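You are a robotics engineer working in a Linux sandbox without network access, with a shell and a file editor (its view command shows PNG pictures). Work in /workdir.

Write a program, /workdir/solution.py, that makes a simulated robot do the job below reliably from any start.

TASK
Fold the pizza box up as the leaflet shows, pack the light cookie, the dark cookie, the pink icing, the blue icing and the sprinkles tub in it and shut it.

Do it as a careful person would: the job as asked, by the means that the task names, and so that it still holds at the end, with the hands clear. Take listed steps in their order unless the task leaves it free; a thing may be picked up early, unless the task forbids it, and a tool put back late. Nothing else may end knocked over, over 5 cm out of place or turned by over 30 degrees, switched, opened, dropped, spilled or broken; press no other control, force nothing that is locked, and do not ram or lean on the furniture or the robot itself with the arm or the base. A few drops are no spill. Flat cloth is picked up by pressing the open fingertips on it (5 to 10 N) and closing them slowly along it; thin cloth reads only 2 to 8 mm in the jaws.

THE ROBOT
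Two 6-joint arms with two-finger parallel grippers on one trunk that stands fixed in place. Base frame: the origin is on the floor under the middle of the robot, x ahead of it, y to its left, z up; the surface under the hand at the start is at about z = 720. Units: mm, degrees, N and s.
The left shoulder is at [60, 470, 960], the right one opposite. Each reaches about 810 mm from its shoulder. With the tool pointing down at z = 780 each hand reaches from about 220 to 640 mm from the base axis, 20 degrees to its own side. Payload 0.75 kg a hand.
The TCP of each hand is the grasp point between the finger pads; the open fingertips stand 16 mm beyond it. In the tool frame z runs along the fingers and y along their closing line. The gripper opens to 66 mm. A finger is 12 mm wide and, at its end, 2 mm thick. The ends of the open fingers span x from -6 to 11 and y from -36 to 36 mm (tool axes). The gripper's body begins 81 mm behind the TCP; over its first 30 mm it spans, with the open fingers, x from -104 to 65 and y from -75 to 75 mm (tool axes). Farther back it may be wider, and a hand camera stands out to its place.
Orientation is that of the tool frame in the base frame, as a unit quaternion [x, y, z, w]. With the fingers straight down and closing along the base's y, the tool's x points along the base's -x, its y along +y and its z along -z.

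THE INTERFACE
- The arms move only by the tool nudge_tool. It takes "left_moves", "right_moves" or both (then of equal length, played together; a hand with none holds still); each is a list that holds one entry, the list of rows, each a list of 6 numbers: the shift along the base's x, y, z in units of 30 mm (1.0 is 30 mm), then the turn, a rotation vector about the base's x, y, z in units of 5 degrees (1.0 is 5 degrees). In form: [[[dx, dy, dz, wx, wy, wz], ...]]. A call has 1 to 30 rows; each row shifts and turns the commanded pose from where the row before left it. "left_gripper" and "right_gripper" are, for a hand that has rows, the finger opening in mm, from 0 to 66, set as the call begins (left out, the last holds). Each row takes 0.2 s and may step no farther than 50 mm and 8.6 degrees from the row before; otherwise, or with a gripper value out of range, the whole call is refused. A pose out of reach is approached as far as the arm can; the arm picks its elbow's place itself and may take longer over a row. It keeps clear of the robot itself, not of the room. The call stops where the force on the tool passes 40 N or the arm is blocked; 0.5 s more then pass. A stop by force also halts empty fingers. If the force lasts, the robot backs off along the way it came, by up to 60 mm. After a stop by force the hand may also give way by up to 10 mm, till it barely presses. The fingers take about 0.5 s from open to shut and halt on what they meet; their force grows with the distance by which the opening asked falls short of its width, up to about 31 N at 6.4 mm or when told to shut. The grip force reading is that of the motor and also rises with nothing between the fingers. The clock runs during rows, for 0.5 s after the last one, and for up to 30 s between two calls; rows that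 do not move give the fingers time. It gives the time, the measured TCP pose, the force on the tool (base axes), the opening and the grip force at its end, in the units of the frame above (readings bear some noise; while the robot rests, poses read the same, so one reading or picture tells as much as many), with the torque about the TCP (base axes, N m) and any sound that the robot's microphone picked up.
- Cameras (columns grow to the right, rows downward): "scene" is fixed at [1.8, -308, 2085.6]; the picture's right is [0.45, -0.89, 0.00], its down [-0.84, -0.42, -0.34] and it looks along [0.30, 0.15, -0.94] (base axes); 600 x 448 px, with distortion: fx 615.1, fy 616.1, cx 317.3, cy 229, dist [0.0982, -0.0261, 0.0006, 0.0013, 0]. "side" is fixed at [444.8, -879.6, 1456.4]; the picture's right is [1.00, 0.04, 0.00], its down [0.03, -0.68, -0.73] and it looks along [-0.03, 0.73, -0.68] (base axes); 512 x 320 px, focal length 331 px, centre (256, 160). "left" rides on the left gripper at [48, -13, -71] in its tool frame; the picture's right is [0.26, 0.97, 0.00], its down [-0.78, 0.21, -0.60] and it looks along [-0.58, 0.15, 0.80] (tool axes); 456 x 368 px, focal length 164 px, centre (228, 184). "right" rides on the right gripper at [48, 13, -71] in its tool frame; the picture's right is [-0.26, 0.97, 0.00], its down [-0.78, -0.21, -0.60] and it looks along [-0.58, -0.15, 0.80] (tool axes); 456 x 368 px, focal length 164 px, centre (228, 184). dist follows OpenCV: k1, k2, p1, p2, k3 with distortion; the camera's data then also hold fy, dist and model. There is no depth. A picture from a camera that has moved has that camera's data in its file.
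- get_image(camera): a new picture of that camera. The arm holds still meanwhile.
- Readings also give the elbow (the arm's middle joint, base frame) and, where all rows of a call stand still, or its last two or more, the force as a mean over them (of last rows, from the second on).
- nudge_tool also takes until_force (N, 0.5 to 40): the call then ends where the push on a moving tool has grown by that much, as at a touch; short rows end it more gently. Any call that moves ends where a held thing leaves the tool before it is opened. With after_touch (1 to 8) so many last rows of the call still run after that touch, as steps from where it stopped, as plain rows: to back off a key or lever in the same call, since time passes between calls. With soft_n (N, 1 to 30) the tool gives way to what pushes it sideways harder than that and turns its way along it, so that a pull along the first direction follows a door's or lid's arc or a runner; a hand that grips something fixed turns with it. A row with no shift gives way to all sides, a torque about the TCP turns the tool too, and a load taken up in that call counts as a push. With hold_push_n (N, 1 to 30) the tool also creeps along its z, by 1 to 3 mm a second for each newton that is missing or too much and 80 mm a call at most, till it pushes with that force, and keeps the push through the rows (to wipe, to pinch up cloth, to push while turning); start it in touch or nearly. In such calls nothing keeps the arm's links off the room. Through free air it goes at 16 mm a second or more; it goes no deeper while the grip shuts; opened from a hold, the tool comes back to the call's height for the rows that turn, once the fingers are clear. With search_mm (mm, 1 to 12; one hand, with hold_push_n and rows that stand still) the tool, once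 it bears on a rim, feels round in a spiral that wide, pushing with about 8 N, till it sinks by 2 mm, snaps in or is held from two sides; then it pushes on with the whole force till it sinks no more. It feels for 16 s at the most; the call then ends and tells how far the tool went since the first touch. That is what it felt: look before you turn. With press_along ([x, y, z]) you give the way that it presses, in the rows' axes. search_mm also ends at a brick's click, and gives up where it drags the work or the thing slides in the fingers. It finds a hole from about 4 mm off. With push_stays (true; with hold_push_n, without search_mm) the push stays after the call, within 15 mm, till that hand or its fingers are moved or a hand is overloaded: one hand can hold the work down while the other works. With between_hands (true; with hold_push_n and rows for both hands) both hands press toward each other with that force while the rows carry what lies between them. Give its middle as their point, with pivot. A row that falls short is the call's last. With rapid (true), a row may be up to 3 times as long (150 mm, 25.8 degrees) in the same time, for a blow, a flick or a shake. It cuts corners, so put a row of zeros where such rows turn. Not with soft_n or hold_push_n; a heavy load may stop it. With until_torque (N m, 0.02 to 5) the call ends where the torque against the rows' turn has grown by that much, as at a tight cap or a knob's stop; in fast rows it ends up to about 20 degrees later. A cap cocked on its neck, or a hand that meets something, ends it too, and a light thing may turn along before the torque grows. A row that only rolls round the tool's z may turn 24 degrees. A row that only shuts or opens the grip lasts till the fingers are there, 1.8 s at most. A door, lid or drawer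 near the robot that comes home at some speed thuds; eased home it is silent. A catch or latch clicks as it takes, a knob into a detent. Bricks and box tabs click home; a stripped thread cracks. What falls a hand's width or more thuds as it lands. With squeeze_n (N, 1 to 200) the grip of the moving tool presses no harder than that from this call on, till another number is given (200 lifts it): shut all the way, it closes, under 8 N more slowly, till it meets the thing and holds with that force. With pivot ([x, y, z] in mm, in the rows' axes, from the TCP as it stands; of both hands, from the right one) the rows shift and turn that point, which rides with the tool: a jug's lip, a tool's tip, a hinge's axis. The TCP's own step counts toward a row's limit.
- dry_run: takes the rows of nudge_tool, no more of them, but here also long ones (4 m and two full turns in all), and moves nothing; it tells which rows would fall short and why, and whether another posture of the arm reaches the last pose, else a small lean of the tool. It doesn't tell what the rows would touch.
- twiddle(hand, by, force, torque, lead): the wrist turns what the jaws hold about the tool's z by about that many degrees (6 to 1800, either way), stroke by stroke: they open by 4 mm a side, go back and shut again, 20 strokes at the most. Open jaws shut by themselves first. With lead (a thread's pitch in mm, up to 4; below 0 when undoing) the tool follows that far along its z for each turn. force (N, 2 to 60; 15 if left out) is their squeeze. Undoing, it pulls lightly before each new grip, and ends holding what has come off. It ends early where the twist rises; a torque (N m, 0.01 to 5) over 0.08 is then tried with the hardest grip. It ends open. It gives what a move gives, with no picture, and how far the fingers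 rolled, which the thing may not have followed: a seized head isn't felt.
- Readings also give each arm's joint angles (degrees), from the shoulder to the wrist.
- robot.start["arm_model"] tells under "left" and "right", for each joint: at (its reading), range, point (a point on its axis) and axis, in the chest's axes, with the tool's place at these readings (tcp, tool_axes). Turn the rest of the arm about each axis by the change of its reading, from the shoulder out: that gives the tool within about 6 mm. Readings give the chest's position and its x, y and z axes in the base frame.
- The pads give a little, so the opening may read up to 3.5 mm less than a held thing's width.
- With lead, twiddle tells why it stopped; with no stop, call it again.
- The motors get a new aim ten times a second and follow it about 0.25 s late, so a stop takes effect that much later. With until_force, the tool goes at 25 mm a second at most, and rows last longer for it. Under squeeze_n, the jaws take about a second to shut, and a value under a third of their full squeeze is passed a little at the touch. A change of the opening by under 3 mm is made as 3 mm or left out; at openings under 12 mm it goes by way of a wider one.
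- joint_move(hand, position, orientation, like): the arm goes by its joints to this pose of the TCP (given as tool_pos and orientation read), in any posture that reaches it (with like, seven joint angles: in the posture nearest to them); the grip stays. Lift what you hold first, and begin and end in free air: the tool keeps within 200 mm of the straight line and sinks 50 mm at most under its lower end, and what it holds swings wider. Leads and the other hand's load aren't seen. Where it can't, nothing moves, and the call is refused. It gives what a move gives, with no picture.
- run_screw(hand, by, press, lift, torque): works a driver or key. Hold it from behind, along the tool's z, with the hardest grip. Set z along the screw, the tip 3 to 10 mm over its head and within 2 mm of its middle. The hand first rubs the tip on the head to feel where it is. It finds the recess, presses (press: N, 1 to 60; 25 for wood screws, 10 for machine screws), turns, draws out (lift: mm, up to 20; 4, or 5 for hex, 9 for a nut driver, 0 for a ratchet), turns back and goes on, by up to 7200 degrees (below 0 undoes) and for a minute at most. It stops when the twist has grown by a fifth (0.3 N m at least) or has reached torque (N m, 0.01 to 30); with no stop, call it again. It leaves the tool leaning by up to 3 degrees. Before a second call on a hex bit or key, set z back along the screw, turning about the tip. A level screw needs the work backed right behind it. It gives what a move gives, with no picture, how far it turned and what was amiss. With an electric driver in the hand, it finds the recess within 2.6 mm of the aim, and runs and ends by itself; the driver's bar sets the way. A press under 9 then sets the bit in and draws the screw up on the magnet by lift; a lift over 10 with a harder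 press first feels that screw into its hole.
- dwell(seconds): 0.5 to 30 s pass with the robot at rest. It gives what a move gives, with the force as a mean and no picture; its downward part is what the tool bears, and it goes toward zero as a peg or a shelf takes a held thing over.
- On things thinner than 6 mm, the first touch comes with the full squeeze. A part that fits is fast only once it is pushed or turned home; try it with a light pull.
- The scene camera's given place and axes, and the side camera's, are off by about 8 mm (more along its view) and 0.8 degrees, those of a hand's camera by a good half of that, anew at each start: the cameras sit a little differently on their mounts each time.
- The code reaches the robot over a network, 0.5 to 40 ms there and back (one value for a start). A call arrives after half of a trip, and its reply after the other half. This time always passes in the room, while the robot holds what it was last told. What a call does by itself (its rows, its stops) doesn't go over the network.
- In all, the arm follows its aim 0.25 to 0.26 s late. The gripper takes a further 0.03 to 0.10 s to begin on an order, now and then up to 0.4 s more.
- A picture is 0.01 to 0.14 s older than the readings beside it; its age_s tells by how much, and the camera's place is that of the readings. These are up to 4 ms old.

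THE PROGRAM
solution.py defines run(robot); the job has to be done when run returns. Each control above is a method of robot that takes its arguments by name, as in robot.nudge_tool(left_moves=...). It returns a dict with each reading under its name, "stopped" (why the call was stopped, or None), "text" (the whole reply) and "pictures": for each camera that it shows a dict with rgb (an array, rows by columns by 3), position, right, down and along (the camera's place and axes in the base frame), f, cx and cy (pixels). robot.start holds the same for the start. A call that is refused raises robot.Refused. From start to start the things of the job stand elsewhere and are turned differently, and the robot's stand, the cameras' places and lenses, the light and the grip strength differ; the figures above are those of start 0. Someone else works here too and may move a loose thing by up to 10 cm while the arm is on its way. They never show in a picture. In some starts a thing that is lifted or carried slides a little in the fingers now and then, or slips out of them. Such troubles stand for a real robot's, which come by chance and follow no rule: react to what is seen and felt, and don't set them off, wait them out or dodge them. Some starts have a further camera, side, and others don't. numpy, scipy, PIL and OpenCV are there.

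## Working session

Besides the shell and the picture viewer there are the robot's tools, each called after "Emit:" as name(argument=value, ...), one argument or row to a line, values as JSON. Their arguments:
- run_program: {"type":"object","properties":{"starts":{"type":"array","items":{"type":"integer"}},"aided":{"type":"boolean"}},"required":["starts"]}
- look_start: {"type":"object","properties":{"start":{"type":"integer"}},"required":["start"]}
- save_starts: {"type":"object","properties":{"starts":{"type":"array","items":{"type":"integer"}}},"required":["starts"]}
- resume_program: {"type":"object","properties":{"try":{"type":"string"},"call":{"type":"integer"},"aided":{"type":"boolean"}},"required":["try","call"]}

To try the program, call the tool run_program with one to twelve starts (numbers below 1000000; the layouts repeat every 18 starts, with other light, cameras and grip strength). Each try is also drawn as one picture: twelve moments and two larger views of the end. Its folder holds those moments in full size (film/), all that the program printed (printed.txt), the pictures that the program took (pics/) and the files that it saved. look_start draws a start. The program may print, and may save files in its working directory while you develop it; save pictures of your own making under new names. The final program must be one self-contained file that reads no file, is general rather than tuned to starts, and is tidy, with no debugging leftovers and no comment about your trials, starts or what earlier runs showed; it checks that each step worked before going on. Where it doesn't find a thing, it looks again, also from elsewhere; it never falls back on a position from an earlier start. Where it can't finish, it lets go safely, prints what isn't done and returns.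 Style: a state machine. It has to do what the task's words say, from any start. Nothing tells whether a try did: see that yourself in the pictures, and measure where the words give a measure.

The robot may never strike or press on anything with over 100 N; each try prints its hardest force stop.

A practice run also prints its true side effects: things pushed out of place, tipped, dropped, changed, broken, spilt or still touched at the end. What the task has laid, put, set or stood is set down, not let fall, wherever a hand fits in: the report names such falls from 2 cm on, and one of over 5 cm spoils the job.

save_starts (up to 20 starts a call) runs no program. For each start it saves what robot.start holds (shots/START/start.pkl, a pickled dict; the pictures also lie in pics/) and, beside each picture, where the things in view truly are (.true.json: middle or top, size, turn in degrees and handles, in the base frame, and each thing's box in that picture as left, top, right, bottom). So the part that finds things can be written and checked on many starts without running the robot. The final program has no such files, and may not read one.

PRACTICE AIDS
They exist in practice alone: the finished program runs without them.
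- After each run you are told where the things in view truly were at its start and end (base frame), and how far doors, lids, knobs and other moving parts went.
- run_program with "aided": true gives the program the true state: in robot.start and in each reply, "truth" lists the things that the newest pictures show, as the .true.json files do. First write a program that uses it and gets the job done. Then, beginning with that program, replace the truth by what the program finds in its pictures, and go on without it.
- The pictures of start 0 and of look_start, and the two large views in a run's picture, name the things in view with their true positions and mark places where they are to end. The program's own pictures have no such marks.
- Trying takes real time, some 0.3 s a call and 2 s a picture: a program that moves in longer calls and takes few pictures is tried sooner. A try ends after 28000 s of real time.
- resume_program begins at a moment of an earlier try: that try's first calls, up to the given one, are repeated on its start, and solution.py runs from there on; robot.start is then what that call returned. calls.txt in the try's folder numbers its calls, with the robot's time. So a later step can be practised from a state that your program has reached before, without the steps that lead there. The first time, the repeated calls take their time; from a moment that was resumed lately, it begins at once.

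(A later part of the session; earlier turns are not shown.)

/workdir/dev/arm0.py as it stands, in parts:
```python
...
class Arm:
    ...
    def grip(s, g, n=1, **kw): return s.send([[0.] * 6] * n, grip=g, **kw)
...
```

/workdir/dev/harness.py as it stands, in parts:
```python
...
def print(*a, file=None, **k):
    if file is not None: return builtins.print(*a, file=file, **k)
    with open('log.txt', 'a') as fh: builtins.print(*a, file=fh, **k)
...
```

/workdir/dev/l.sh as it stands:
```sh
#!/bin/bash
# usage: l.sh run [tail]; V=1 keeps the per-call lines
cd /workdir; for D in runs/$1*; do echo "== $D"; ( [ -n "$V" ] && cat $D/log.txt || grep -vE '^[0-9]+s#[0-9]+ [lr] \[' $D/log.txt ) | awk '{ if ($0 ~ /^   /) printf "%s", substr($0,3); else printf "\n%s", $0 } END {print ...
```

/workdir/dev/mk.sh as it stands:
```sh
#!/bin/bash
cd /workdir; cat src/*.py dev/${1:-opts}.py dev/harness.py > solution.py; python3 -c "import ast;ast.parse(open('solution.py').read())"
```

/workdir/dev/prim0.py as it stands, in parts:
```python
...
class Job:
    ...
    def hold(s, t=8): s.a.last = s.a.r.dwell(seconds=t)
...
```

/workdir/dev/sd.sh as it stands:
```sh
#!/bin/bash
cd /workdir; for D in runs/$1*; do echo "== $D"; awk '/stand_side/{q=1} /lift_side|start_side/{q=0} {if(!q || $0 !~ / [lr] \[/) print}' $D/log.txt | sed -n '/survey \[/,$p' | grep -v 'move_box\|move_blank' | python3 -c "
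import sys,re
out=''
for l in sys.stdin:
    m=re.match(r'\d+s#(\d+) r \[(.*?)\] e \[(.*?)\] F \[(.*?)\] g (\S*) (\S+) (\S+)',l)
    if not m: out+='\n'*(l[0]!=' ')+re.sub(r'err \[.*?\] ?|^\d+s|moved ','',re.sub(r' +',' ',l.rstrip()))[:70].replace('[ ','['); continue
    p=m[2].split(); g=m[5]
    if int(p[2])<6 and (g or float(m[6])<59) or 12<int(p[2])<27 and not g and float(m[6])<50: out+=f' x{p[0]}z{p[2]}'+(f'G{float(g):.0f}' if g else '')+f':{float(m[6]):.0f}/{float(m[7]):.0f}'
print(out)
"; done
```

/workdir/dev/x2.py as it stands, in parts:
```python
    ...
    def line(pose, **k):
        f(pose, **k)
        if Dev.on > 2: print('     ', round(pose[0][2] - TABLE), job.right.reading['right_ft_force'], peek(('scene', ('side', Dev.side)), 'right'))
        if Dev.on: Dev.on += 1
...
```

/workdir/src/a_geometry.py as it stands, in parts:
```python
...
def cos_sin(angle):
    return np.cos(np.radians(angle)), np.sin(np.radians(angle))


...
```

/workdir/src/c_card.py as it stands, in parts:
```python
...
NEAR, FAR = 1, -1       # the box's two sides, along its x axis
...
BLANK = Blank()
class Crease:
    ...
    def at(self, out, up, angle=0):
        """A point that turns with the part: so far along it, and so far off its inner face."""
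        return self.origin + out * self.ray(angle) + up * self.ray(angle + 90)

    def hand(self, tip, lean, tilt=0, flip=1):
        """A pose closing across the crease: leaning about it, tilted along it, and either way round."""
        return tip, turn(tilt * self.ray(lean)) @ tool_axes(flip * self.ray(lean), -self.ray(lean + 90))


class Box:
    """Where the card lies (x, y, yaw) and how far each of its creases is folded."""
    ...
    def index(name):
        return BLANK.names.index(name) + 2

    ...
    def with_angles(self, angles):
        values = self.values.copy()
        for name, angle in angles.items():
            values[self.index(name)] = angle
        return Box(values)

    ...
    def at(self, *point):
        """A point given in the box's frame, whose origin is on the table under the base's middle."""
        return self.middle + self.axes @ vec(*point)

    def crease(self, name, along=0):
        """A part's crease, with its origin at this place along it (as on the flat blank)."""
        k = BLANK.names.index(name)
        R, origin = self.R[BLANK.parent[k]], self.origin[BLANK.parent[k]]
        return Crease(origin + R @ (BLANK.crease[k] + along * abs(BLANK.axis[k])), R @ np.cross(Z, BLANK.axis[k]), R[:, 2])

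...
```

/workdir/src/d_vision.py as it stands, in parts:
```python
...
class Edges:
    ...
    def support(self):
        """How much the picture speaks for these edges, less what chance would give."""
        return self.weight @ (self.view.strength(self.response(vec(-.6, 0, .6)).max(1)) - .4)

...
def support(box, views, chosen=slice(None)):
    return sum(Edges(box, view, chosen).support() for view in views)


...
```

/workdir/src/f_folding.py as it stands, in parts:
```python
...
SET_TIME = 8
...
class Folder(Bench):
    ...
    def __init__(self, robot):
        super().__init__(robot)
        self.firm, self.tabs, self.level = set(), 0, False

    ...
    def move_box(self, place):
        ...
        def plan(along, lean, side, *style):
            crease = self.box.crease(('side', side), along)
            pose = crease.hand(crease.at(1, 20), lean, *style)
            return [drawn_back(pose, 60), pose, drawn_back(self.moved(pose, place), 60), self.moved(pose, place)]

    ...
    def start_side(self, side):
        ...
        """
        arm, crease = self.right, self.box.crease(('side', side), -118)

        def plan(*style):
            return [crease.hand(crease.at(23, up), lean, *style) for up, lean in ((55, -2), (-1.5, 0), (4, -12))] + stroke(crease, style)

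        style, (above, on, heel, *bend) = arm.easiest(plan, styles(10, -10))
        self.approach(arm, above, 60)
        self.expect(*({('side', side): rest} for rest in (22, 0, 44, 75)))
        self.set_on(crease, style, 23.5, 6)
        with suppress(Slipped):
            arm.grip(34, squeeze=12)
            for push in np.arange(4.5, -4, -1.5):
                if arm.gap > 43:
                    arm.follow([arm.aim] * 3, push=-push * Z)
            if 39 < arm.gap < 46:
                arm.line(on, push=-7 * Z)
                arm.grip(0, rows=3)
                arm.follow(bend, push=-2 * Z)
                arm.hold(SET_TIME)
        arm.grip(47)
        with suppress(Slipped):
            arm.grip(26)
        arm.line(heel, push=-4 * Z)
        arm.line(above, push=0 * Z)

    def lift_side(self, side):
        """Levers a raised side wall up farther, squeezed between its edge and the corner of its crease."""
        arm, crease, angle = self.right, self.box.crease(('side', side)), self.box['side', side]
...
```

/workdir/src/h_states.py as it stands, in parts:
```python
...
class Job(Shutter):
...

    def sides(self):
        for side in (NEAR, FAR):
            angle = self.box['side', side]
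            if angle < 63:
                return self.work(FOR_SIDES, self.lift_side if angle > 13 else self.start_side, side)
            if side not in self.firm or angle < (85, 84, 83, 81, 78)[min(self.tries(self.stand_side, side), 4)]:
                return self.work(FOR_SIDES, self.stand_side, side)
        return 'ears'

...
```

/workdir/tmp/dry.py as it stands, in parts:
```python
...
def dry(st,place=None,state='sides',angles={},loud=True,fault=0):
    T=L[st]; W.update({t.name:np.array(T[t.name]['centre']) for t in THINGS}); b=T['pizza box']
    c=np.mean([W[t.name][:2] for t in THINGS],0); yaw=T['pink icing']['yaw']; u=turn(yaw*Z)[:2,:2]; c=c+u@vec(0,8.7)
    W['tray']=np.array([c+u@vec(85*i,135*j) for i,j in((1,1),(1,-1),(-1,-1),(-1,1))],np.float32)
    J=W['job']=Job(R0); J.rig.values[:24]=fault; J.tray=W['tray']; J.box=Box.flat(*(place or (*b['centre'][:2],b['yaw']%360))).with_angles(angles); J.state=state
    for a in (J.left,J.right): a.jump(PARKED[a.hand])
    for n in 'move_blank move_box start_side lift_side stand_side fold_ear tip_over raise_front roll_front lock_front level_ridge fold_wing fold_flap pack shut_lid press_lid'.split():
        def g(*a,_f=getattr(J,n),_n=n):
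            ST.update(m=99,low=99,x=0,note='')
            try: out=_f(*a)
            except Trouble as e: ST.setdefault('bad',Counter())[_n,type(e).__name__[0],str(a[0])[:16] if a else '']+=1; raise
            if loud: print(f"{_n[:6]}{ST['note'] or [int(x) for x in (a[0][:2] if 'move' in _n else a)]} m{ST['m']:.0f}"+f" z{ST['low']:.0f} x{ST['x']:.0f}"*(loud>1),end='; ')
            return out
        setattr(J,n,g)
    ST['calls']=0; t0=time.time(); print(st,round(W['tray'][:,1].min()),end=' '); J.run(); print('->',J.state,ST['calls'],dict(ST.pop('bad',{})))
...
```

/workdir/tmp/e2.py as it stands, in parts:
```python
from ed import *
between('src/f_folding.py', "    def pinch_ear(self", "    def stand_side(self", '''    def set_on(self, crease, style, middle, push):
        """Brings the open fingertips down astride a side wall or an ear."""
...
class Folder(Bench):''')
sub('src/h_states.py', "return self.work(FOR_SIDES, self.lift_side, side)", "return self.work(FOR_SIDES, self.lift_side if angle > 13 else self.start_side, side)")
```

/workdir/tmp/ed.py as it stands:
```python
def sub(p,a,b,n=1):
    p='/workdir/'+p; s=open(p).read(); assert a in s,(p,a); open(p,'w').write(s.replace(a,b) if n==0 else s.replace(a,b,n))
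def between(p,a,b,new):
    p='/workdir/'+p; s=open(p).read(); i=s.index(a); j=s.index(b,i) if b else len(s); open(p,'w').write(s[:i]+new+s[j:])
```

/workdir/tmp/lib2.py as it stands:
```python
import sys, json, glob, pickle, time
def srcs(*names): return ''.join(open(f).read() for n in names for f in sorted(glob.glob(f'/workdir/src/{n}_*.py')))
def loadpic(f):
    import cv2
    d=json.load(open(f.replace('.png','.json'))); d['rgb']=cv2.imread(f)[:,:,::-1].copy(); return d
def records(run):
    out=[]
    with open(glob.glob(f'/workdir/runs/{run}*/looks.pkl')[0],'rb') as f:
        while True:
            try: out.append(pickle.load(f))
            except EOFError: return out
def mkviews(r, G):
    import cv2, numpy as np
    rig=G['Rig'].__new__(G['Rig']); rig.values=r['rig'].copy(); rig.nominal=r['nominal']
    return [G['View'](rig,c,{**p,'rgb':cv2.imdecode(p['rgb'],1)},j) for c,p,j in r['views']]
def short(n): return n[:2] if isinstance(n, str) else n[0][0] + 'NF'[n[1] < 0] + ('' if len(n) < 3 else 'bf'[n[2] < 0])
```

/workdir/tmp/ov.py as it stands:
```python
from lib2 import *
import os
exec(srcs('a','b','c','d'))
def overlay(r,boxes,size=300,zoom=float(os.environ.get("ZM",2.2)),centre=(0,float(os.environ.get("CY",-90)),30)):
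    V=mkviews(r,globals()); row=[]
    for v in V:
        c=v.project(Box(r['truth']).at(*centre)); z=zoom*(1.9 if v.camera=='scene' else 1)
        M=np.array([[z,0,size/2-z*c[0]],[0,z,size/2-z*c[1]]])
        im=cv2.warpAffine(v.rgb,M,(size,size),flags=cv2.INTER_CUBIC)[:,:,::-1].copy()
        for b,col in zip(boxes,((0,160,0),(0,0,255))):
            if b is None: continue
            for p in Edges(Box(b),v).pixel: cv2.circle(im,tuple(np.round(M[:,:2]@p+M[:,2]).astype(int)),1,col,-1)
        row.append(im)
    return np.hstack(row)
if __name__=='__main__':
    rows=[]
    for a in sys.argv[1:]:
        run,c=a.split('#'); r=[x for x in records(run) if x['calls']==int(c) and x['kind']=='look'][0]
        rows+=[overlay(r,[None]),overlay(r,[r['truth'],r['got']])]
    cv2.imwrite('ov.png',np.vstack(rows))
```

```bash
cd /workdir && dev/sd.sh 100 | sed -n '1,400p' | awk '/^==/{print; next} /start_side|lift_side|stand_side/{print}' | cut -c1-170 | grep -E '^==|start_side' | head -70
```

```text
== runs/100_start126
#105 start_side 1 x116z2G34:42/10 x115z1:42/11 x116z1G0:41/31 x108z19:41/30 [-7 1 0] sN=16(-7)
#130 start_side 1 x116z3G34:39/10 x116z3G47:47/0 x115z3G26:38/33 x115z5:38/33
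== runs/100_start127
#106 start_side 1 x114z3G34:42/12 x114z2:42/12 x114z1G0:41/24 x109z19:41/24 [-7 -1 1] sN=16(-5)
#131 start_side 1 x115z3G34:39/12 x115z2:39/12 x115z2G0:39/25 x108z19:39/24 [-6 1 1] sN=28(-1)
#216 start_side -1 x-118z1G34:42/12 x-116z2:42/12 x-115z2G0:41/24 x-108z19:41/24 [2 -3 -1] sF=19(-1)
== runs/100_start128
#95 start_side 1 x117z2G34:42/10 x116z2:42/11 x117z2G0:42/23 x110z19:41/23 [-7 -1 1] sN=17(-4)
#120 start_side 1 x116z4G34:39/12 x116z3G47:47/0 x115z4G26:38/24
#212 start_side -1 x-119z2G34:42/11 x-116z3:42/11 x-115z2G0:41/23 x-109z20:41/23 [2 -3 -1] sF=19(-1) [0 0 -1] 
== runs/100_start129
#93 start_side 1 x114z3G34:42/12 x114z3:42/12 x114z3G0:42/24 x107z19:41/24 [-6 2 0] sN=16(-0)
#191 start_side -1 x-118z3G34:42/12 x-115z2:42/12 x-114z2G0:41/24 x-109z19:41/24 [3 -2 -1] sF=19(-2)
== runs/100_start130
#96 start_side 1 x112z3G34:42/10 x113z2:42/11 x112z3G0:41/31 x106z20:41/31 [-5 0 0] sN=16(-1)
#193 start_side -1 x-119z2G34:42/10 x-117z2:42/10 x-116z2G0:41/32 x-111z20:41/32 [4 -2 -1] sF=20(-3)
== runs/100_start131
#127 start_side 1 x114z4G34:49/10 x114z4:49/10 x114z4:49/10 x115z4:46/10 x115z4:46/9 x115z4:42/10 x114z2:42/9 x115z3G0:41/31 x107z19:41/32 [-2 0 1] sN=16(-1)
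#266 start_side -1 x-119z2G34:42/10 x-116z2:42/10 x-115z1G0:41/31 x-108z18:41/31 [3 -3 -2] sF=19(-3)
== runs/100_start132
#107 start_side 1 x115z3G34:42/10 x115z2:42/11 x115z2G0:41/30 x108z19:41/29 [-3 4 1] sN=17(-5)
#132 start_side 1 x115z4G34:39/11 x115z4:39/11 x114z4G0:38/30 x107z19:38/30 [-6 1 1] sN=29(-2)
#198 start_side -1 x-118z2G34:42/10 x-116z2:42/10 x-115z1G0:41/30 x-111z19:41/29 [3 -2 -1] sF=19(-1)
== runs/100_start133
#95 start_side 1 x111z3G34:53/10 x111z3:53/10 x111z3:53/10 x112z3:50/9 x112z3:47/8 x112z3:44/8 x112z3:42/10 x113z2:42/10 x113z2G0:41/31 x106z19:41/31 [-1 -1 2] sN=16(-1) 
#207 start_side -1 x-119z2G34:42/9 x-115z1:42/10 x-114z2G0:41/31 x-108z18:41/31 [2 -5 -1] sF=19(-1)
== runs/100_start134
#106 start_side 1 x117z2G34:42/10 x114z1:42/10 x115z1G0:41/32 x106z19:41/31 [-3 -1 1] sN=16(-4)
#131 start_side 1 x117z2G34:40/10 x117z3:40/10 x115z2G0:39/30 x109z19:39/30 [17 9 9] sN=28(-1)
#197 start_side -1 x-119z2G34:42/10 x-117z2:42/10 x-117z3G0:41/31 x-109z19:41/32 [5 -4 -1] sF=19(-2)
== runs/100_start135
#105 start_side 1 x116z3G34:42/10 x115z2:42/11 x115z1G0:41/31 x109z19:41/31 [-4 2 1] sN=17(-3)
#193 start_side -1 x-119z2G34:42/10 x-116z2:42/10 x-116z1G0:41/32 x-110z19:41/32 [6 -2 -1] sF=20(-2)
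== runs/100_start136
#105 start_side 1 x113z3G34:49/11 x113z3:49/10 x113z3:47/9 x113z3:44/10 x114z3:42/10 x113z2:42/11 x113z2G0:42/21 x107z19:41/21 [-3 2 2] sN=16(-4) [-21 8 7] 
#144 start_side 1 x113z3G34:39/11 x114z3:40/10 x113z3G0:39/22 x107z19:39/21 [-17 -7 -3] sN=28(-2)
#242 start_side -1 x-116z2G34:42/11 x-114z1:42/11 x-114z2G0:42/22 x-108z19:41/21 [1 -4 -1] sF=19(-3)
== runs/100_start142
#95 start_side 1 x115z2G34:42/10 x115z2:42/10 x115z2G0:42/24 x108z19:41/23 [-8 -2 0] sN=16(-4)
#118 start_side 1 x114z3G34:41/10 x114z4:41/10 x115z3G0:39/21 x109z18:39/22 [-18 1 -3] sN=28(-3)
```

```bash
cd /workdir && dev/sd.sh 100 | awk '/^==/{print; next} /lift_side|stand_side/{print}' | sed -E 's/ x-?[0-9]+z[0-9]+(G[0-9]+)?:/ /g' | cut -c1-120
```

```text
== runs/100_start126
== runs/100_start127
#156 lift_side 1 14/8 [-6 0 -2] sN=72(-0)
#178 stand_side 1 [-2 3 0] sN=85(-1) eNf=-5(+1) eNb=-5(+0)
#197 stand_side 1 [4 -1 0] sN=87(-0) eNf=-9(+1) eNb=-9(+1)
#241 lift_side -1 41/12 36/12 29/12 [6 1 0] sF=40(+0)
#263 lift_side -1 13/8 [13 -7 2] sF=72(-0)
#285 stand_side -1 [4 0 0] sF=86(-1) eFf=-8(+1) eFb=-8(-1) [2 1 -1] 
== runs/100_start128
#152 lift_side 1 48/10 35/11 30/12 [0 1 0] sN=40(-1)
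#173 lift_side 1 3/12 [-10 4 -1] sN=72(-0)
#193 stand_side 1 [-3 1 0] sN=86(-0) eNf=-9(+1) eNb=-9(+1)
#246 lift_side -1 42/11 37/12 30/10 [7 1 0] sF=39(-1)
#268 lift_side -1 16/9 [9 -7 2] sF=72(-0)
#290 stand_side -1 [4 -2 0] sF=86(-0) eFf=-6(+1) eFb=-7(+0) wF=1(+4) [3 0 0] wF=1(+4)
== runs/100_start129
#118 lift_side 1 44/12 41/11 [1 2 0] sN=32(+0) [1 14 0] 
#150 lift_side 1 20/7 [-11 1 -1] sN=72(+0)
#172 stand_side 1 [-3 1 0] sN=86(-0) eNf=-6(+1) eNb=-7(+1)
#216 lift_side -1 41/10 36/10 30/10 [6 0 0] sF=39(+1)
#238 lift_side -1 14/7 [11 -7 1] sF=74(+0)
#260 stand_side -1 [2 -1 0] sF=86(-0) eFf=-9(+1) eFb=-9(+0) [2 1 -1] 
== runs/100_start130
#121 lift_side 1 54/10 41/9 [0 3 0] sN=32(-0)
#142 lift_side 1 24/8 [-8 0 -1] sN=72(+0)
#164 stand_side 1 [-2 2 0] sN=86(-0) eNf=-8(+1) eNb=-8(+1) [0 2 1] 
#218 lift_side -1 41/10 38/10 32/10 [6 0 0] sF=38(-1)
#240 lift_side -1 19/8 [13 -9 2] sF=74(+1)
#261 stand_side -1 [1 -2 1] sF=86(+0) eFf=-8(+0) eFb=-9(+0) [1 0 0] 
== runs/100_start131
#157 lift_side 1 53/10 42/10 [0 1 0] sN=29(+0)
#179 lift_side 1 47/9 24/6 2/12 [-24 2 0] sN=77(+1)
#216 lift_side 1 26/4 3/14 [-10 2 -1] sN=77(+1)
#237 stand_side 1 [-2 -1 0] 
#247 stand_side 1 [0 0 -1] sN=86(+1) eNf=-7(+1) eNb=-7(+1)
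#291 lift_side -1 43/10 37/9 33/10 [6 1 0] sF=37(-4)
#313 lift_side -1 22/6 [12 -5 1] sF=74(-1)
#335 stand_side -1 [2 -2 -1] sF=86(-1) eFf=-8(+2) eFb=-8(-1) wF=0(+4) [1 2 -2] wF=0(+4)
== runs/100_start132
#157 lift_side 1 16/8 [-14 5 -1] sN=71(-1)
#179 stand_side 1 [-5 3 -1] sN=86(-1) eNf=-6(+1) eNb=-6(+0)
#223 stand_side 1 [3 0 0] sN=86(-0) eNf=-8(+2) eNb=-8(+0)
#242 lift_side -1 42/10 35/11 30/10 [6 1 -1] sF=41(-0)
#264 lift_side -1 13/7 2/31 [11 -8 2] sF=75(+0)
#286 stand_side -1 [2 1 0] sF=86(-0) eFf=-8(+1) eFb=-8(-0) [2 2 0] 
== runs/100_start133
#136 lift_side 1 56/10 42/9 [0 1 1] sN=30(-1)
#158 lift_side 1 36/8 12/5 [-23 4 2] sN=77(-0) [2 2 0] 
#188 stand_side 1 [0 2 0] sN=86(+0) eNf=-5(+1) eNb=-6(+1)
#232 lift_side -1 42/9 37/10 32/10 [6 -1 -1] sF=38(-3)
#254 lift_side -1 23/8 2/33 [10 -9 2] sF=70(-1)
#276 stand_side -1 [7 -2 1] sF=86(-1) eFf=-8(+2) eFb=-8(-1) [1 1 0] 
== runs/100_start134
#156 lift_side 1 26/7 2/15 [-19 1 0] sN=77(-1)
#178 stand_side 1 [1 1 1] sN=86(-0) eNf=-9(+1) eNb=-9(+1)
#222 lift_side -1 41/10 37/10 32/10 [5 1 0] sF=39(-2)
#244 lift_side -1 21/6 [14 -7 2] sF=73(-1)
#266 stand_side -1 [5 0 1] sF=86(-1) eFf=-8(+2) eFb=-8(-2) [2 0 0] 
== runs/100_start135
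#130 lift_side 1 53/9 42/9 [2 3 0] sN=32(-0)
#152 lift_side 1 26/6 2/14 [-18 4 0] sN=77(+0)
#174 stand_side 1 [0 1 0] sN=86(+0) eNf=-7(+1) eNb=-7(+1)
#218 lift_side -1 42/10 37/9 33/10 [5 3 0] sF=38(-2)
#240 lift_side -1 22/7 [10 -7 1] sF=73(-0)
#262 stand_side -1 [3 -1 0] sF=87(-1) eFf=-9(+1) eFb=-9(-2) [1 2 0] 
== runs/100_start136
#169 lift_side 1 [-8 0 0] 
#179 lift_side 1 49/11 34/10 29/10 [-3 2 0] sN=47(-1)
#201 lift_side 1 9/11 [-6 -1 -2] sN=72(+0)
#223 stand_side 1 [-2 2 0] sN=85(+0) eNf=-5(+1) eNb=-5(+1)
#267 stand_side 1 [4 0 0] sN=86(+0) eNf=-8(+2) eNb=-8(+1)
#286 lift_side -1 41/10 36/11 30/10 [6 1 0] sF=39(-1)
#308 lift_side -1 17/8 [10 -7 2] sF=71(+1)
#330 stand_side -1 [4 -1 0] sF=86(-0) eFf=-6(+1) eFb=-7(-1) [0 2 -1] 
== runs/100_start142
#143 lift_side 1 48/12 36/11 30/12 [-1 3 0] sN=46(-2)
#163 lift_side 1 11/10 [-5 2 -2] sN=73(-1)
#185 stand_side 1 [-2 2 0] sN=84(-2) eNf=-1(+2) eNb=-1(+1)
#204 stand_side 1 [3 1 0] sN=84(-2) eNf=-4(+2) eNb=-4(+0)
#223 stand_side 1 [4 0 0] sN=84(-2) eNf=-4(+2) eNb=-4(+1)
#277 lift_side -1 42/10 37/11 32/11 [5 0 0] sF=38(-1)
#298 lift_side -1 15/8 [6 -7 2] sF=71(+0)
#320 stand_side -1 [4 -1 0] sF=86(-0) eFf=-7(+1) eFb=-7(-1) [1 2 0] 
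```

```bash
cd /workdir/tmp && cat > s5.py <<'E'
from lib2 import *
exec(srcs('a','b','c','d'))
np.set_printoptions(suppress=True,precision=1,linewidth=200)
for run in ('100_start126','100_start127','100_start132','100_start129'):
    r=[r for r in records(run) if r['kind']=='look' and ('side',NEAR) in r['names']][0]
    T=Box(r['truth']); b=Box(r['got'])
    print(run,r['calls'],r['got'][:3]-r['truth'][:3],[(short(n),round(T[n],1),round(b[n],1)) for n in BLANK.names[1:] if abs(T[n])>1 or abs(b[n])>1], r['things']['pizza box'].get('tilt'))
    V=mkviews(r,globals())
    car=BLANK.carries[BLANK.names.index(('side',NEAR))][BLANK.part]
    print(np.array([[a]+[support(b.with_angles({('side',NEAR):a}),[v],car) for v in V] for a in range(4,23,2)]).T)
E
python3 s5.py; cat > s2.py <<'E'
from lib2 import *
import ov, cv2, numpy as np
rows=[]
for run in ('100_start126',):
    r=[r for r in records(run) if r['kind']=='look' and ('side',1) in r['names']][0]
    rows+=[ov.overlay(r,[None],size=520,zoom=2.0,centre=(110,0,10)),ov.overlay(r,[r['truth'],r['got']],size=520,zoom=2.0,centre=(110,0,10))]
cv2.imwrite('ov.png',np.vstack(rows))
E
python3 s2.py
```

```text
100_start126 130 [-0.7 -0.5 -0. ] [('ri', np.float64(1.2), np.float64(0.2)), ('in', np.float64(1.3), np.float64(0.2)), ('sN', np.float64(16.5), np.float64(9.9))] 0
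[[ 4.   6.   8.  10.  12.  14.  16.  18.  20.  22. ]
 [14.1 15.8 16.3 16.4 16.5 17.1 17.1 17.1 17.1 17. ]
 [21.1 20.7 20.1 20.1 19.5 20.1 20.  19.9 19.6 18.6]
 [36.6 36.6 36.6 36.6 36.6 36.6 36.6 36.6 36.  35. ]]
100_start127 131 [-0.7 -0.3 -0.1] [('ri', np.float64(1.2), np.float64(0.3)), ('in', np.float64(1.3), np.float64(0.3)), ('sN', np.float64(16.1), np.float64(11.4))] 0
[[ 4.   6.   8.  10.  12.  14.  16.  18.  20.  22. ]
 [14.6 16.6 17.5 18.3 18.3 18.3 18.3 18.3 18.3 18.7]
 [23.7 23.1 23.1 22.5 22.5 22.5 22.5 22.5 22.2 21.4]
 [36.8 36.8 36.8 36.8 36.8 36.7 36.7 36.6 36.6 36.5]]
100_start132 132 [ 0.1 -0.5  0.3] [('fr', np.float64(0.7), np.float64(1.1)), ('ri', np.float64(1.2), np.float64(0.6)), ('sN', np.float64(16.6), np.float64(11.9))] 0
[[ 4.   6.   8.  10.  12.  14.  16.  18.  20.  22. ]
 [14.9 16.6 17.6 18.  18.7 18.7 18.7 18.7 18.7 18.6]
 [24.1 24.6 24.8 24.2 24.2 24.2 24.3 24.2 23.9 23.8]
 [36.8 36.8 36.8 36.8 36.8 36.8 36.8 36.8 36.8 36. ]]
100_start129 118 [0.3 0.2 0.1] [('ri', np.float64(1.2), np.float64(0.3)), ('in', np.float64(1.1), np.float64(0.3)), ('sN', np.float64(15.7), np.float64(15.3))] 0
[[ 4.   6.   8.  10.  12.  14.  16.  18.  20.  22. ]
 [17.  17.5 18.3 18.3 18.3 18.3 18.3 18.3 18.7 18. ]
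 [26.3 26.6 26.1 26.1 26.1 26.1 26.1 26.  25.1 23.7]
 [35.  35.  35.  35.  35.  35.  35.  35.  34.9 34.9]]
```

View /workdir/tmp/ov.png

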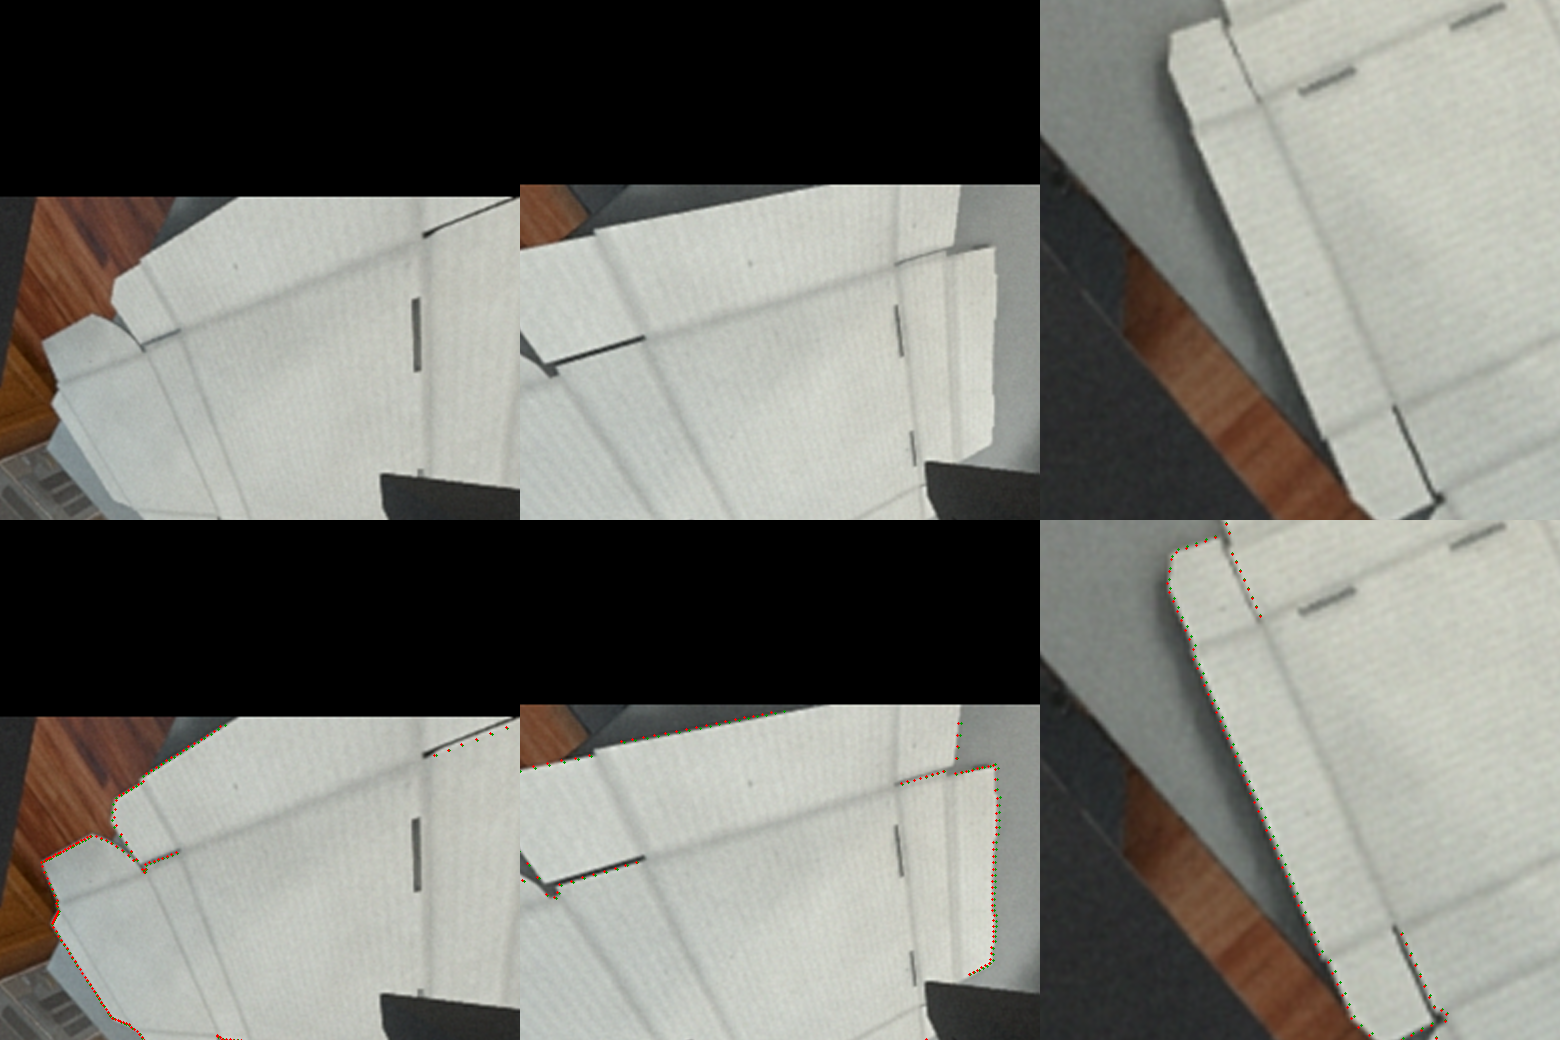

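```bash
cd /workdir && dev/l.sh 100_start131 | cut -c1-210; dev/l.sh 100_start135 | sed -n '/fold_flap/,$p' | cut -c1-200
```

```text
== runs/100_start131

#85 survey [313.6 -240.6 212.3] [-3.4 -1 -0.3] longer -1.3 m[2 0 0]
#87 move_box [405 -325 162]
#87 move_blank [405 -325 162] m[-117 38 35]
#97 move_box [405 -325 162]
#97 move_blank [405 -325 162] m[-71 11 29]
#107 move_box [405 -325 162]
#107 move_blank [405 -325 162] m[0 4 13]
#117 move_box [405 -325 162]
#117 move_blank [405 -325 162] m[-18 6 9]
#127 start_side 1 m[-2 0 1] sN=16(-1)
#157 lift_side 1 m[0 1 0] sN=29(+0)
#179 lift_side 1 m[-24 2 0] sN=77(+1)
#200 move_box [405 -325 162]
sides: the fingers missed the card m[19 -8 -3] sN=61(+1)
#216 lift_side 1 m[-10 2 -1] sN=77(+1)
#237 stand_side 1
#237 move_box [405 -325 162] m[-2 -1 0]
#247 stand_side 1 m[0 0 -1] sN=86(+1) eNf=-7(+1) eNb=-7(+1)
#266 start_side -1 m[3 -3 -2] sF=19(-3)
#291 lift_side -1 m[6 1 0] sF=37(-4)
#313 lift_side -1 m[12 -5 1] sF=74(-1)
#335 stand_side -1 m[2 -2 -1] sF=86(-1) eFf=-8(+2) eFb=-8(-1) wF=0(+4)
#354 move_box [412 -385 187] m[1 2 -2] wF=0(+4)
#364 fold_ear 1 -1 m[-2 -1 -1] sN=86(+1) eNf=91(-1) wF=0(+4)
#389 fold_ear -1 -1 m[2 2 0] sF=86(-1) eFf=91(+5) wF=0(+5)
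#414 fold_ear 1 1 m[-5 3 2] sN=86(+1) eNb=89(+1) eFf=90(+5) wF=0(+5)
#439 fold_ear -1 1 m[0 1 -2] sF=87(-1) eFf=90(+4) eFb=90(+2) wF=0(+5)
#464 tip_over -1 m[-1 0 0] fr=26(+0) eFf=90(+5) wF=0(+5)
#483 raise_front m[-1 -2 -1] fr=50(+2) eFf=90(+5) wF=0(+6)
#502 roll_front m[3 -7 -1] fr=52(+0) ri=57(-5) in=18(+6) eFf=88(+5) wF=0(+6)
#528 lock_front
#541 STOP 1 slip
#546 heard: click, click m[2 1 -1] fr=90(+1) ri=80(+3) in=99(-4) eNf=90(+0) eFf=90(-7) wF=0(+6)
#556 level_ridge m[-3 -3 0] ri=80(+4) wF=0(+6)
#564 tip_over 1 m[9 -9 -5] ri=80(+5) ba=18(+0) wF=0(+6)
#583 move_box [365 -222 167] m[1 -2 0] ri=80(+5) wF=0(+6)
#593 fold_wing -1 m[5 4 -1] ri=80(+4) ba=20(+0) li=-1(+0) fl=-3(-5) wF=88(-2)
#620 move_box [405 -205 190] m[0 1 0] fl=-3(-5)
#630 fold_wing 1 m[0 -4 0] ba=21(-0) li=-2(+0) fl=-20(-2) wN=90(+0)
#657 fold_flap m[0 -2 -1] ba=21(+2) li=-1(-2) fl=69(+1) things lie[-4 1 0] dae[-3 1 0] pie[-4 0 0] ble[-4 0 0] spe[-1 2 0]
#683 move_box [390 -260 183] m[2 0 -1] things lie[-4 1 0] dae[-3 1 0] pie[-4 0 0] ble[-4 -1 0] spe[-1 2 0]
#694 transfer left light cookie [325 -10 720] took tilt 0 gap 50.4 off [4.5 3.5] z 10.7 m[0 0 -1] things lie[-3 -1 0] dae[-2 0 0] pie[-4 0 0] ble[-4 -1 0] spe[-4 -1 0]
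#732 transfer right light cookie [357.9 -300.8 723] took tilt 0 gap 50.4 off [1.5 -1.7] z 7.7 m[0 0 -1] things li[36 38]e[-1 1 0] dae[-2 0 0] pie[-4 0 0] ble[-4 -1 0] spe[-1 1 0]
#758 transfer right dark cookie [354.8 -224.9 723] took tilt 26 gap 53.6 off [1.1 4.2] z 14.7
#776 STOP 10 (right hand): the held thing left the tool; the commanded pose is now th
packing: the right hand has lost its hold m[-1 -1 0] ba=20(+1) li=-2(-1) fl=69(-0) things li[36 39]e[-1 1 0] dae[-2 0 -8]T19 pie[-4 0 0] ble[-4 -1 0] spe[-1 2 0]
#788 transfer right dark cookie [354.7 -224.2 723] took tilt 14 gap 66.0 off [-6.3 1.5] z 11.0
packing: a finger has met the dark cookie m[0 -1 -1] ba=20(+1) li=-2(-2) fl=69(-0) things li[36 39]e[-1 1 0] dae[-2 0 -7]T16 pie[-4 0 0] ble[-4 -1 0] spe[0 3 0]
#831 transfer right dark cookie [354.8 -224.3 723] took tilt 14 gap 52.0 off [3.7 1.6] z 14.4 m[0 -1 -1] things li[36 39]e[-1 1 0] da[39 -40]e[-1 1 0] pie[-5 0 0] ble[-4 -1 0] spe[-1 3 0]
#869 transfer left pink icing [325 5 720] took tilt 14 gap 41.2 off [5.1 -1.5] z 11.9 m[0 -1 -1] things li[36 39]e[-1 1 0] da[39 -40]e[-1 1 0] pie[-3 -2 0] ble[-4 -2 0] spe[-1 3 0]
#897 transfer right pink icing [441.5 -308.8 723] took tilt 0 gap 40.8 off [-2.1 1.5] z 7.1 m[3 -1 0] things li[37 39]e[-1 1 0] da[39 -39]e[-1 0 0] pi[-44 51]e[-1 2 0] ble[-3 -2 0] spe[-1 3 
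#922 transfer right blue icing [425.4 -258.5 723] took tilt 35 gap 40.0 off [7.1 3.4] z 11.9 m[-1 -1 0] things li[37 39]e[-1 1 0] da[39 -39]e[-1 0 0] pi[-45 52]e[0 2 0] bl[-34 -4]e[-1 1 0] s
#950 transfer left sprinkles tub [325 5 720] took tilt 35 gap 41.2 off [3.5 1.4] z 13.0 m[-1 -1 0] things li[37 39]e[-1 1 0] da[39 -39]e[-1 0 0] pi[-45 52]e[0 2 0] bl[-34 -4]e[-1 1 0] spe[-2
#978 transfer right sprinkles tub [408.9 -206.4 723] took tilt 0 gap 40.8 off [-1 -1.3] z 7.2 m[2 7 -1] things li[36 39]e[0 0 0] da[40 -39]e[-2 0 0] pi[-44 54]e[-1 1 0] bl[-33 -4]e[-2 1 0] s
#1012 move_box [370 -153.7 183] m[2 -4 1]
#1022 shut_lid m[1 -2 0] ba=87(+1) li=93(-1) fl=87(+15)
#1064 press_lid m[0 -1 -1] ba=88(+2) li=95(-1) fl=85(+17)
#1080 end done cpu 334
#587 fold_flap m[-2 3 0] in=92(+4) ba=19(+1) li=-2(-2) fl=68(+2) things lie[0 1 0] dae[0 1 0] pie[1 1 0] ble[1 1 0] spe[1 1 0]
#613 move_box [390 -260 183] m[2 0 -1] in=92(+4) things lie[0 1 0] dae[1 1 0] pie[1 1 0] ble[1 1 0] spe[1 1 0]
#624 transfer right light cookie [357.5 -301.7 723] took tilt 26 gap 53.7 off [-0.1 2.1] z 14.5 m[0 0 0] in=92(+4) things li[35 36]e[0 2 0] dae[0 0 0] pie[1 2 0] ble[1 1 0] spe[1 0 0]
#659 transfer right dark cookie [354.1 -225.7 723] took tilt 14 gap 65.6 off [41.5 -38.8] z 59.7
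packing: the dark cookie has been mm[0 0 0] in=92(+4) ba=19(+1) li=-2(-2) fl=68(+1) things li[36 37]e[0 2 0] dae[1 1 0] pie[1 2 0] ble[1 1 0] spe[1 0 0]
#679 transfer right dark cookie [355 -225 723] took tilt 35 gap 53.4 off [-2.4 -0.6] z 14.1 m[0 -1 0] in=92(+4) things li[36 37]e[0 2 0] da[37 -37]e[-1 2 0] pie[1 1 0] ble[1 1 0] spe[1 1 0]
#712 transfer right pink icing [441.6 -309.4 723] took tilt 35 gap 41.1 off [2.8 1.6] z 13.9 m[0 -1 0] in=92(+4) things li[36 37]e[0 2 0] da[37 -37]e[-1 2 0] pi[-52 54]e[1 0 0] ble[1 1 0] sp
#741 transfer right blue icing [421.7 -260.2 723] took tilt 26 gap 41.1 off [1.1 2.1] z 14.0 m[-1 -1 0] in=92(+4) things li[36 37]e[0 2 0] da[37 -37]e[-1 2 0] pi[-51 54]e[0 0 0] bl[-33 3]e[0
#768 transfer left sprinkles tub [325 -10 720] took tilt 0 gap 40.8 off [-1.9 -3] z 12.0 m[-1 -1 0] in=92(+4) things li[36 37]e[0 2 0] da[37 -37]e[-1 2 0] pi[-52 54]e[1 0 0] bl[-33 3]e[0 0 0
#794 transfer right sprinkles tub [437.6 -209.5 723] took tilt 0 gap 41.5 off [-1.8 -0.2] z 9.4 m[3 2 -1] in=92(+4) things li[37 38]e[-1 2 0] da[38 -36]e[-1 1 0] pi[-51 54]e[0 0 0] bl[-33 4]
#820 move_box [370 -150 183] m[2 -3 0] in=92(+4)
#830 shut_lid m[0 3 0] in=92(+5) ba=88(-1) li=93(+0) fl=87(-5)
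#872 press_lid m[0 -2 0] in=92(+6) ba=88(-0) li=95(+0)
#888 end done cpu 284
```

View /workdir/tmp/ends.png

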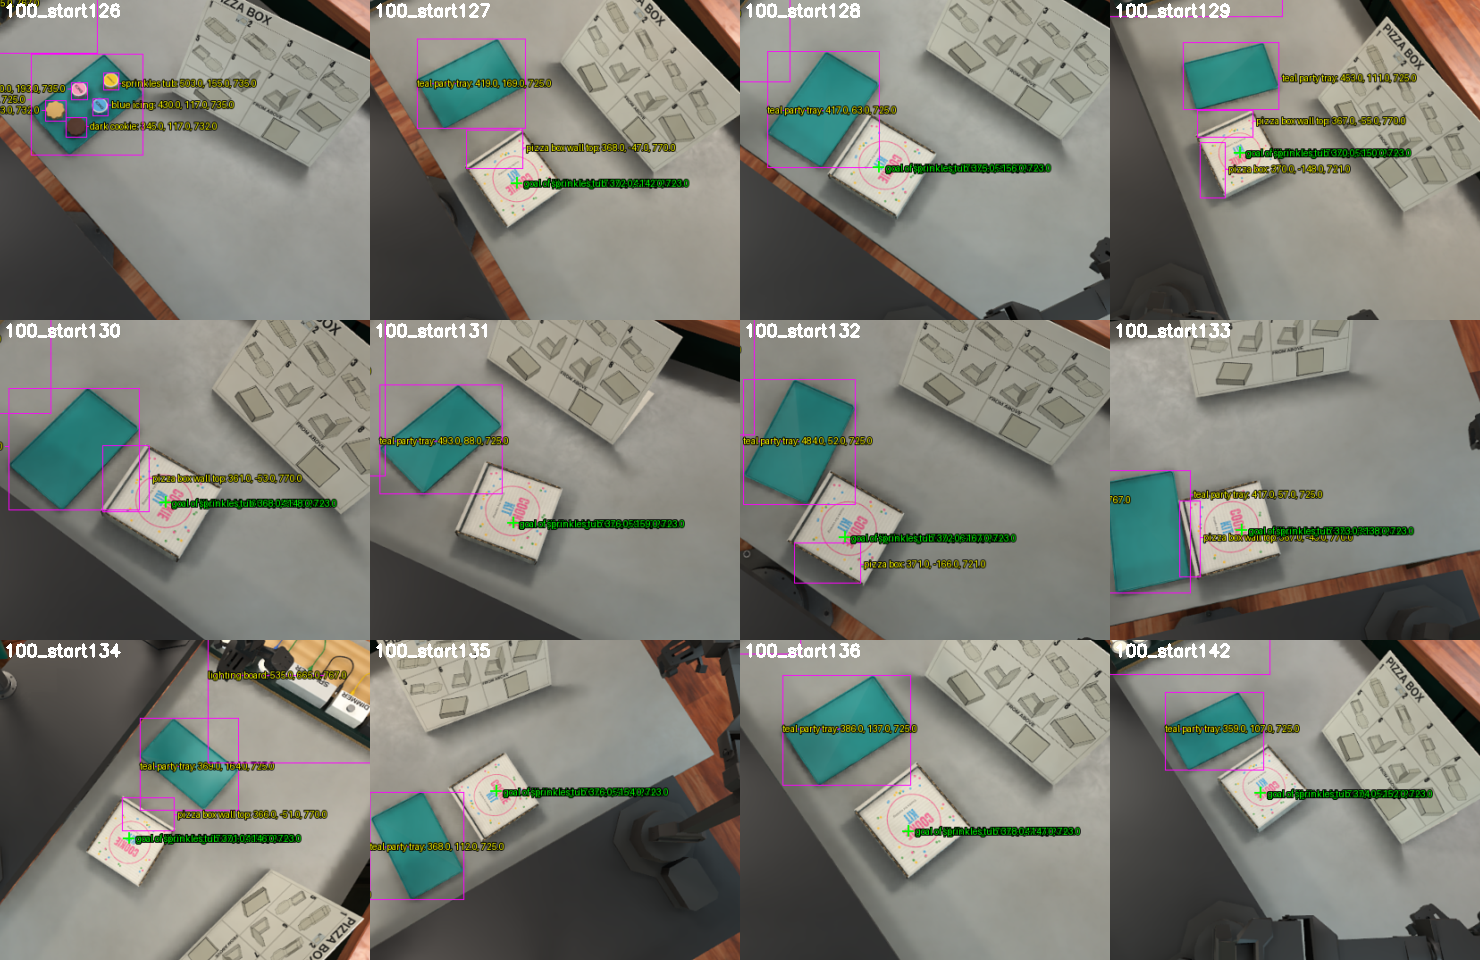

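```bash
cd /workdir && for s in 134 136 142; do V=1 dev/l.sh 100_start$s 2000 | awk '/start_side 1/{n++} n==2{print; k++} k>17{exit}' | tail -8| cut -c1-120; echo; done; V=1 dev/l.sh 100_start136 2000 | awk '/start_side 1/{n++} n==1{print}' | tail -12 | cut -c1-140;  for s in 127 129 130 133 135; do V=1 dev/l.sh 100_start$s 2000 | awk '/start_side -1/{n++} /lift_side -1/{if(n)exit} n==1{print}' | tail -4 | cut -c1-120; done
```

```text
#143 r [109 -119 19] e [1 -1 1] F [13 11 8] g 39.4 30.4 
#145 r [109 -121 21] e [1 -3 4] F [2 2 8] g 47.0 46.4 0.1 
#146 r [108 -120 20] e [0 -2 2] F [5 6 6] g 26.0 26.4 0.8 
#147 r [114 -117 10] e [0 1 4] F [0 -4 10] g 26.7 0.6 
#148 r [115 -117 55] e [0 1 -1] F [4 2 -10] g 26.4 0.1 m[17 9 9] sN=28(-1)
#156 lift_side 1
#157 r [-53 370 231] e [-1 2 1] F [9 -4 -2] g 66.0 66.1 0.1 
#160 r [112 0 9] e [-1 0 0] F [5 10 6] g 66.1 0.0 

#156 r [107 -120 19] e [-1 -2 2] F [10 10 8] g 39.4 21.3 
#158 r [108 -121 21] e [0 -3 4] F [6 7 11] g 47.0 45.5 0.1 
#159 r [107 -120 18] e [-1 -2 1] F [2 2 4] g 26.0 26.5 0.0 
#160 r [114 -119 8] e [-1 -1 3] F [-4 -10 -2] g 26.5 0.6 
#161 r [114 -120 57] e [0 -2 0] F [1 1 -10] g 26.4 0.0 m[-17 -7 -3] sN=28(-2)
#169 lift_side 1
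#169 move_box [405 -325 162]
#169 move_blank [405 -325 162] m[-8 0 0]

#130 r [109 -120 18] e [1 -2 1] F [9 10 8] g 39.4 21.5 
#132 r [110 -120 21] e [2 -2 4] F [4 5 9] g 47.0 45.8 0.1 
#133 r [108 -121 18] e [-1 -3 0] F [1 0 3] g 26.0 25.8 0.5 
#134 r [115 -120 9] e [1 -2 4] F [-1 -3 7] g 25.8 0.0 
#135 r [114 -120 58] e [0 -2 1] F [0 -4 -7] g 25.8 0.1 m[-18 1 -3] sN=28(-3)
#143 lift_side 1
#144 r [-194 303 231] e [-2 2 1] F [9 0 -1] g 66.0 65.8 0.0 
#147 r [113 -3 7] e [0 -3 -1] F [2 9 6] g 65.8 0.1 

#116 r [113 -121 3] e [-2 -3 2] F [7 8 11] g 46.6 9.1 
#117 r [113 -122 3] e [-2 -4 2] F [8 9 11] g 43.9 10.2 
#118 r [114 -121 3] e [-1 -3 1] F [1 -2 8] g 41.8 10.1 
#119 r [113 -122 2] e [-1 -4 2] F [7 10 9] g 41.8 10.7 
#120 r [113 -122 2] e [-1 -4 2] F [4 6 11] g 0.0 41.5 21.0 
#121 r [107 -121 19] e [-1 -3 2] F [13 11 8] g 41.4 21.4 
#123 r [108 -121 22] e [0 -3 4] F [5 4 10] g 47.0 45.8 0.1 
#124 r [109 -119 18] e [0 -1 1] F [7 7 6] g 26.0 25.9 0.1 
#125 r [114 -119 10] e [-1 -1 4] F [-4 -9 -2] g 25.9 0.0 
#126 r [114 -120 57] e [0 -2 0] F [0 -1 -10] g 25.9 0.1 m[-3 2 2] sN=16(-4)
#134 move_box [405 -325 162]
#134 move_blank [405 -325 162] m[-21 8 7]
#230 r [-110 -117 22] e [-2 1 5] F [-2 0 6] g 47.0 46.2 0.1 
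#231 r [-107 -116 16] e [1 2 -2] F [-3 -2 4] g 26.0 26.2 0.0 
#232 r [-115 -117 7] e [0 1 1] F [17 14 8] g 25.8 0.1 
#233 r [-114 -119 57] e [1 -1 0] F [-16 -15 -6] g 26.0 0.0 m[2 -3 -1] sF=19(-1)
#205 r [-111 -117 22] e [-3 1 4] F [-1 0 6] g 47.0 46.2 0.1 
#206 r [-109 -117 17] e [-1 1 0] F [0 -1 3] g 26.0 26.4 0.1 
#207 r [-116 -118 8] e [-1 0 2] F [17 14 6] g 26.2 0.0 
#208 r [-116 -119 58] e [-1 -1 1] F [-17 -17 -5] g 26.4 0.0 m[3 -2 -1] sF=19(-2)
#207 r [-112 -119 21] e [-4 -1 4] F [0 0 8] g 47.0 46.2 0.1 
#208 r [-109 -116 15] e [-1 2 -2] F [0 3 4] g 26.0 25.9 0.0 
#209 r [-116 -119 7] e [-2 -1 1] F [20 12 8] g 26.3 0.1 
#210 r [-116 -119 57] e [-2 -1 1] F [-18 -15 -5] g 26.3 0.1 m[4 -2 -1] sF=20(-3)
#221 r [-111 -116 23] e [-3 2 5] F [-1 1 2] g 47.0 46.9 0.0 
#222 r [-110 -116 22] e [-2 2 5] F [0 2 1] g 26.0 25.8 0.1 
#223 r [-116 -118 6] e [-1 0 1] F [16 11 6] g 25.8 0.2 
#224 r [-115 -117 56] e [-1 1 0] F [-15 -13 -5] g 25.8 0.1 m[2 -5 -1] sF=19(-1)
#207 r [-111 -117 21] e [-3 1 4] F [-1 0 9] g 47.0 46.2 0.0 
#208 r [-109 -114 15] e [0 4 -3] F [-1 0 4] g 26.0 25.8 0.1 
#209 r [-116 -118 6] e [-2 0 1] F [18 13 7] g 25.8 0.0 
#210 r [-116 -117 57] e [-1 1 1] F [-17 -14 -4] g 26.2 0.1 m[6 -2 -1] sF=20(-2)
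```

```bash
cd /workdir/tmp && cat > e101.py <<'E'
from ed import *
f='src/f_folding.py'
sub(f,"self.firm, self.tabs, self.level = set(), 0, False","self.strokes, self.firm, self.tabs, self.level = Counter(), set(), 0, False")
sub(f,"for rest in (22, 0, 44, 75)))","for rest in (18, 0, 30)))")
sub(f,"if 39 < arm.gap < 46:","if 36 < arm.gap < 46:")
sub(f,'''                arm.hold(SET_TIME)
        arm.grip(47)
        with suppress(Slipped):
            arm.grip(26)
        arm.line(heel, push=-4 * Z)
''','''                arm.hold(SET_TIME)
                self.strokes[side] += 1
        arm.grip(47)
        with suppress(Slipped):
            arm.grip(26)
        if arm.gap > 28:
            arm.grip(47)
        arm.line(heel, push=-4 * Z)
''')
sub(f,"pose = crease.hand(crease.at(1, 20), lean, *style)","pose = crease.hand(crease.at(1 + 30 * cos_sin(self.box['side', side])[0], 20), lean, *style)")
h='src/h_states.py'
sub(h,'''    def sides(self):''','''    def started(self, side):
        """Whether a side wall is off the table. A small angle hardly shows, so a stroke that held is trusted for two goes."""
        return self.box['side', side] > 23 or self.goes[self.lift_side, side] < 2 * self.strokes[side]

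    def sides(self):''')
sub(h,"self.lift_side if angle > 13 else self.start_side","self.lift_side if self.started(side) else self.start_side")
E
python3 e101.py; cd ..; python3 tmp/dry.py | tail -3 | cut -c1-600; grep -n "arm.grip(\|gap=" src/*.py | wc -l
```

```text
15 -106 move_b[405, -331] m26 z71 x558; start_[1] m10 z17 x536; lift_s[1] m17 z12 x504; lift_s[1] m19 z16 x501; stand_[1] m12 z-0 x555; start_[-1] m6 z18 x654; lift_s[-1] m19 z16 x613; lift_s[-1] m20 z16 x609; stand_[-1] m19 z-2 x616; move_b[412, -385] m29 z90 x597; fold_e[1, -1] m15 z94 x478; fold_e[-1, -1] m24 z95 x585; fold_e[1, 1] m15 z94 x499; fold_e[-1, 1] m28 z95 x615; tip_ov[-1] m19 z9 x469; raise_[] m13 z1 x504; roll_f[] m23 z28 x547; lock_f[] m25 z81 x531; level_[] m31 z99 x529; tip_ov[1] m21 z7 x523; move_b[365, -231] m29 z90 x597; fold_w[-1] m10 z17 x553; move_b[405, -227] m21 z90 
34
```

```bash
cd /workdir && dev/mk.sh
```

```text
(no output)
```

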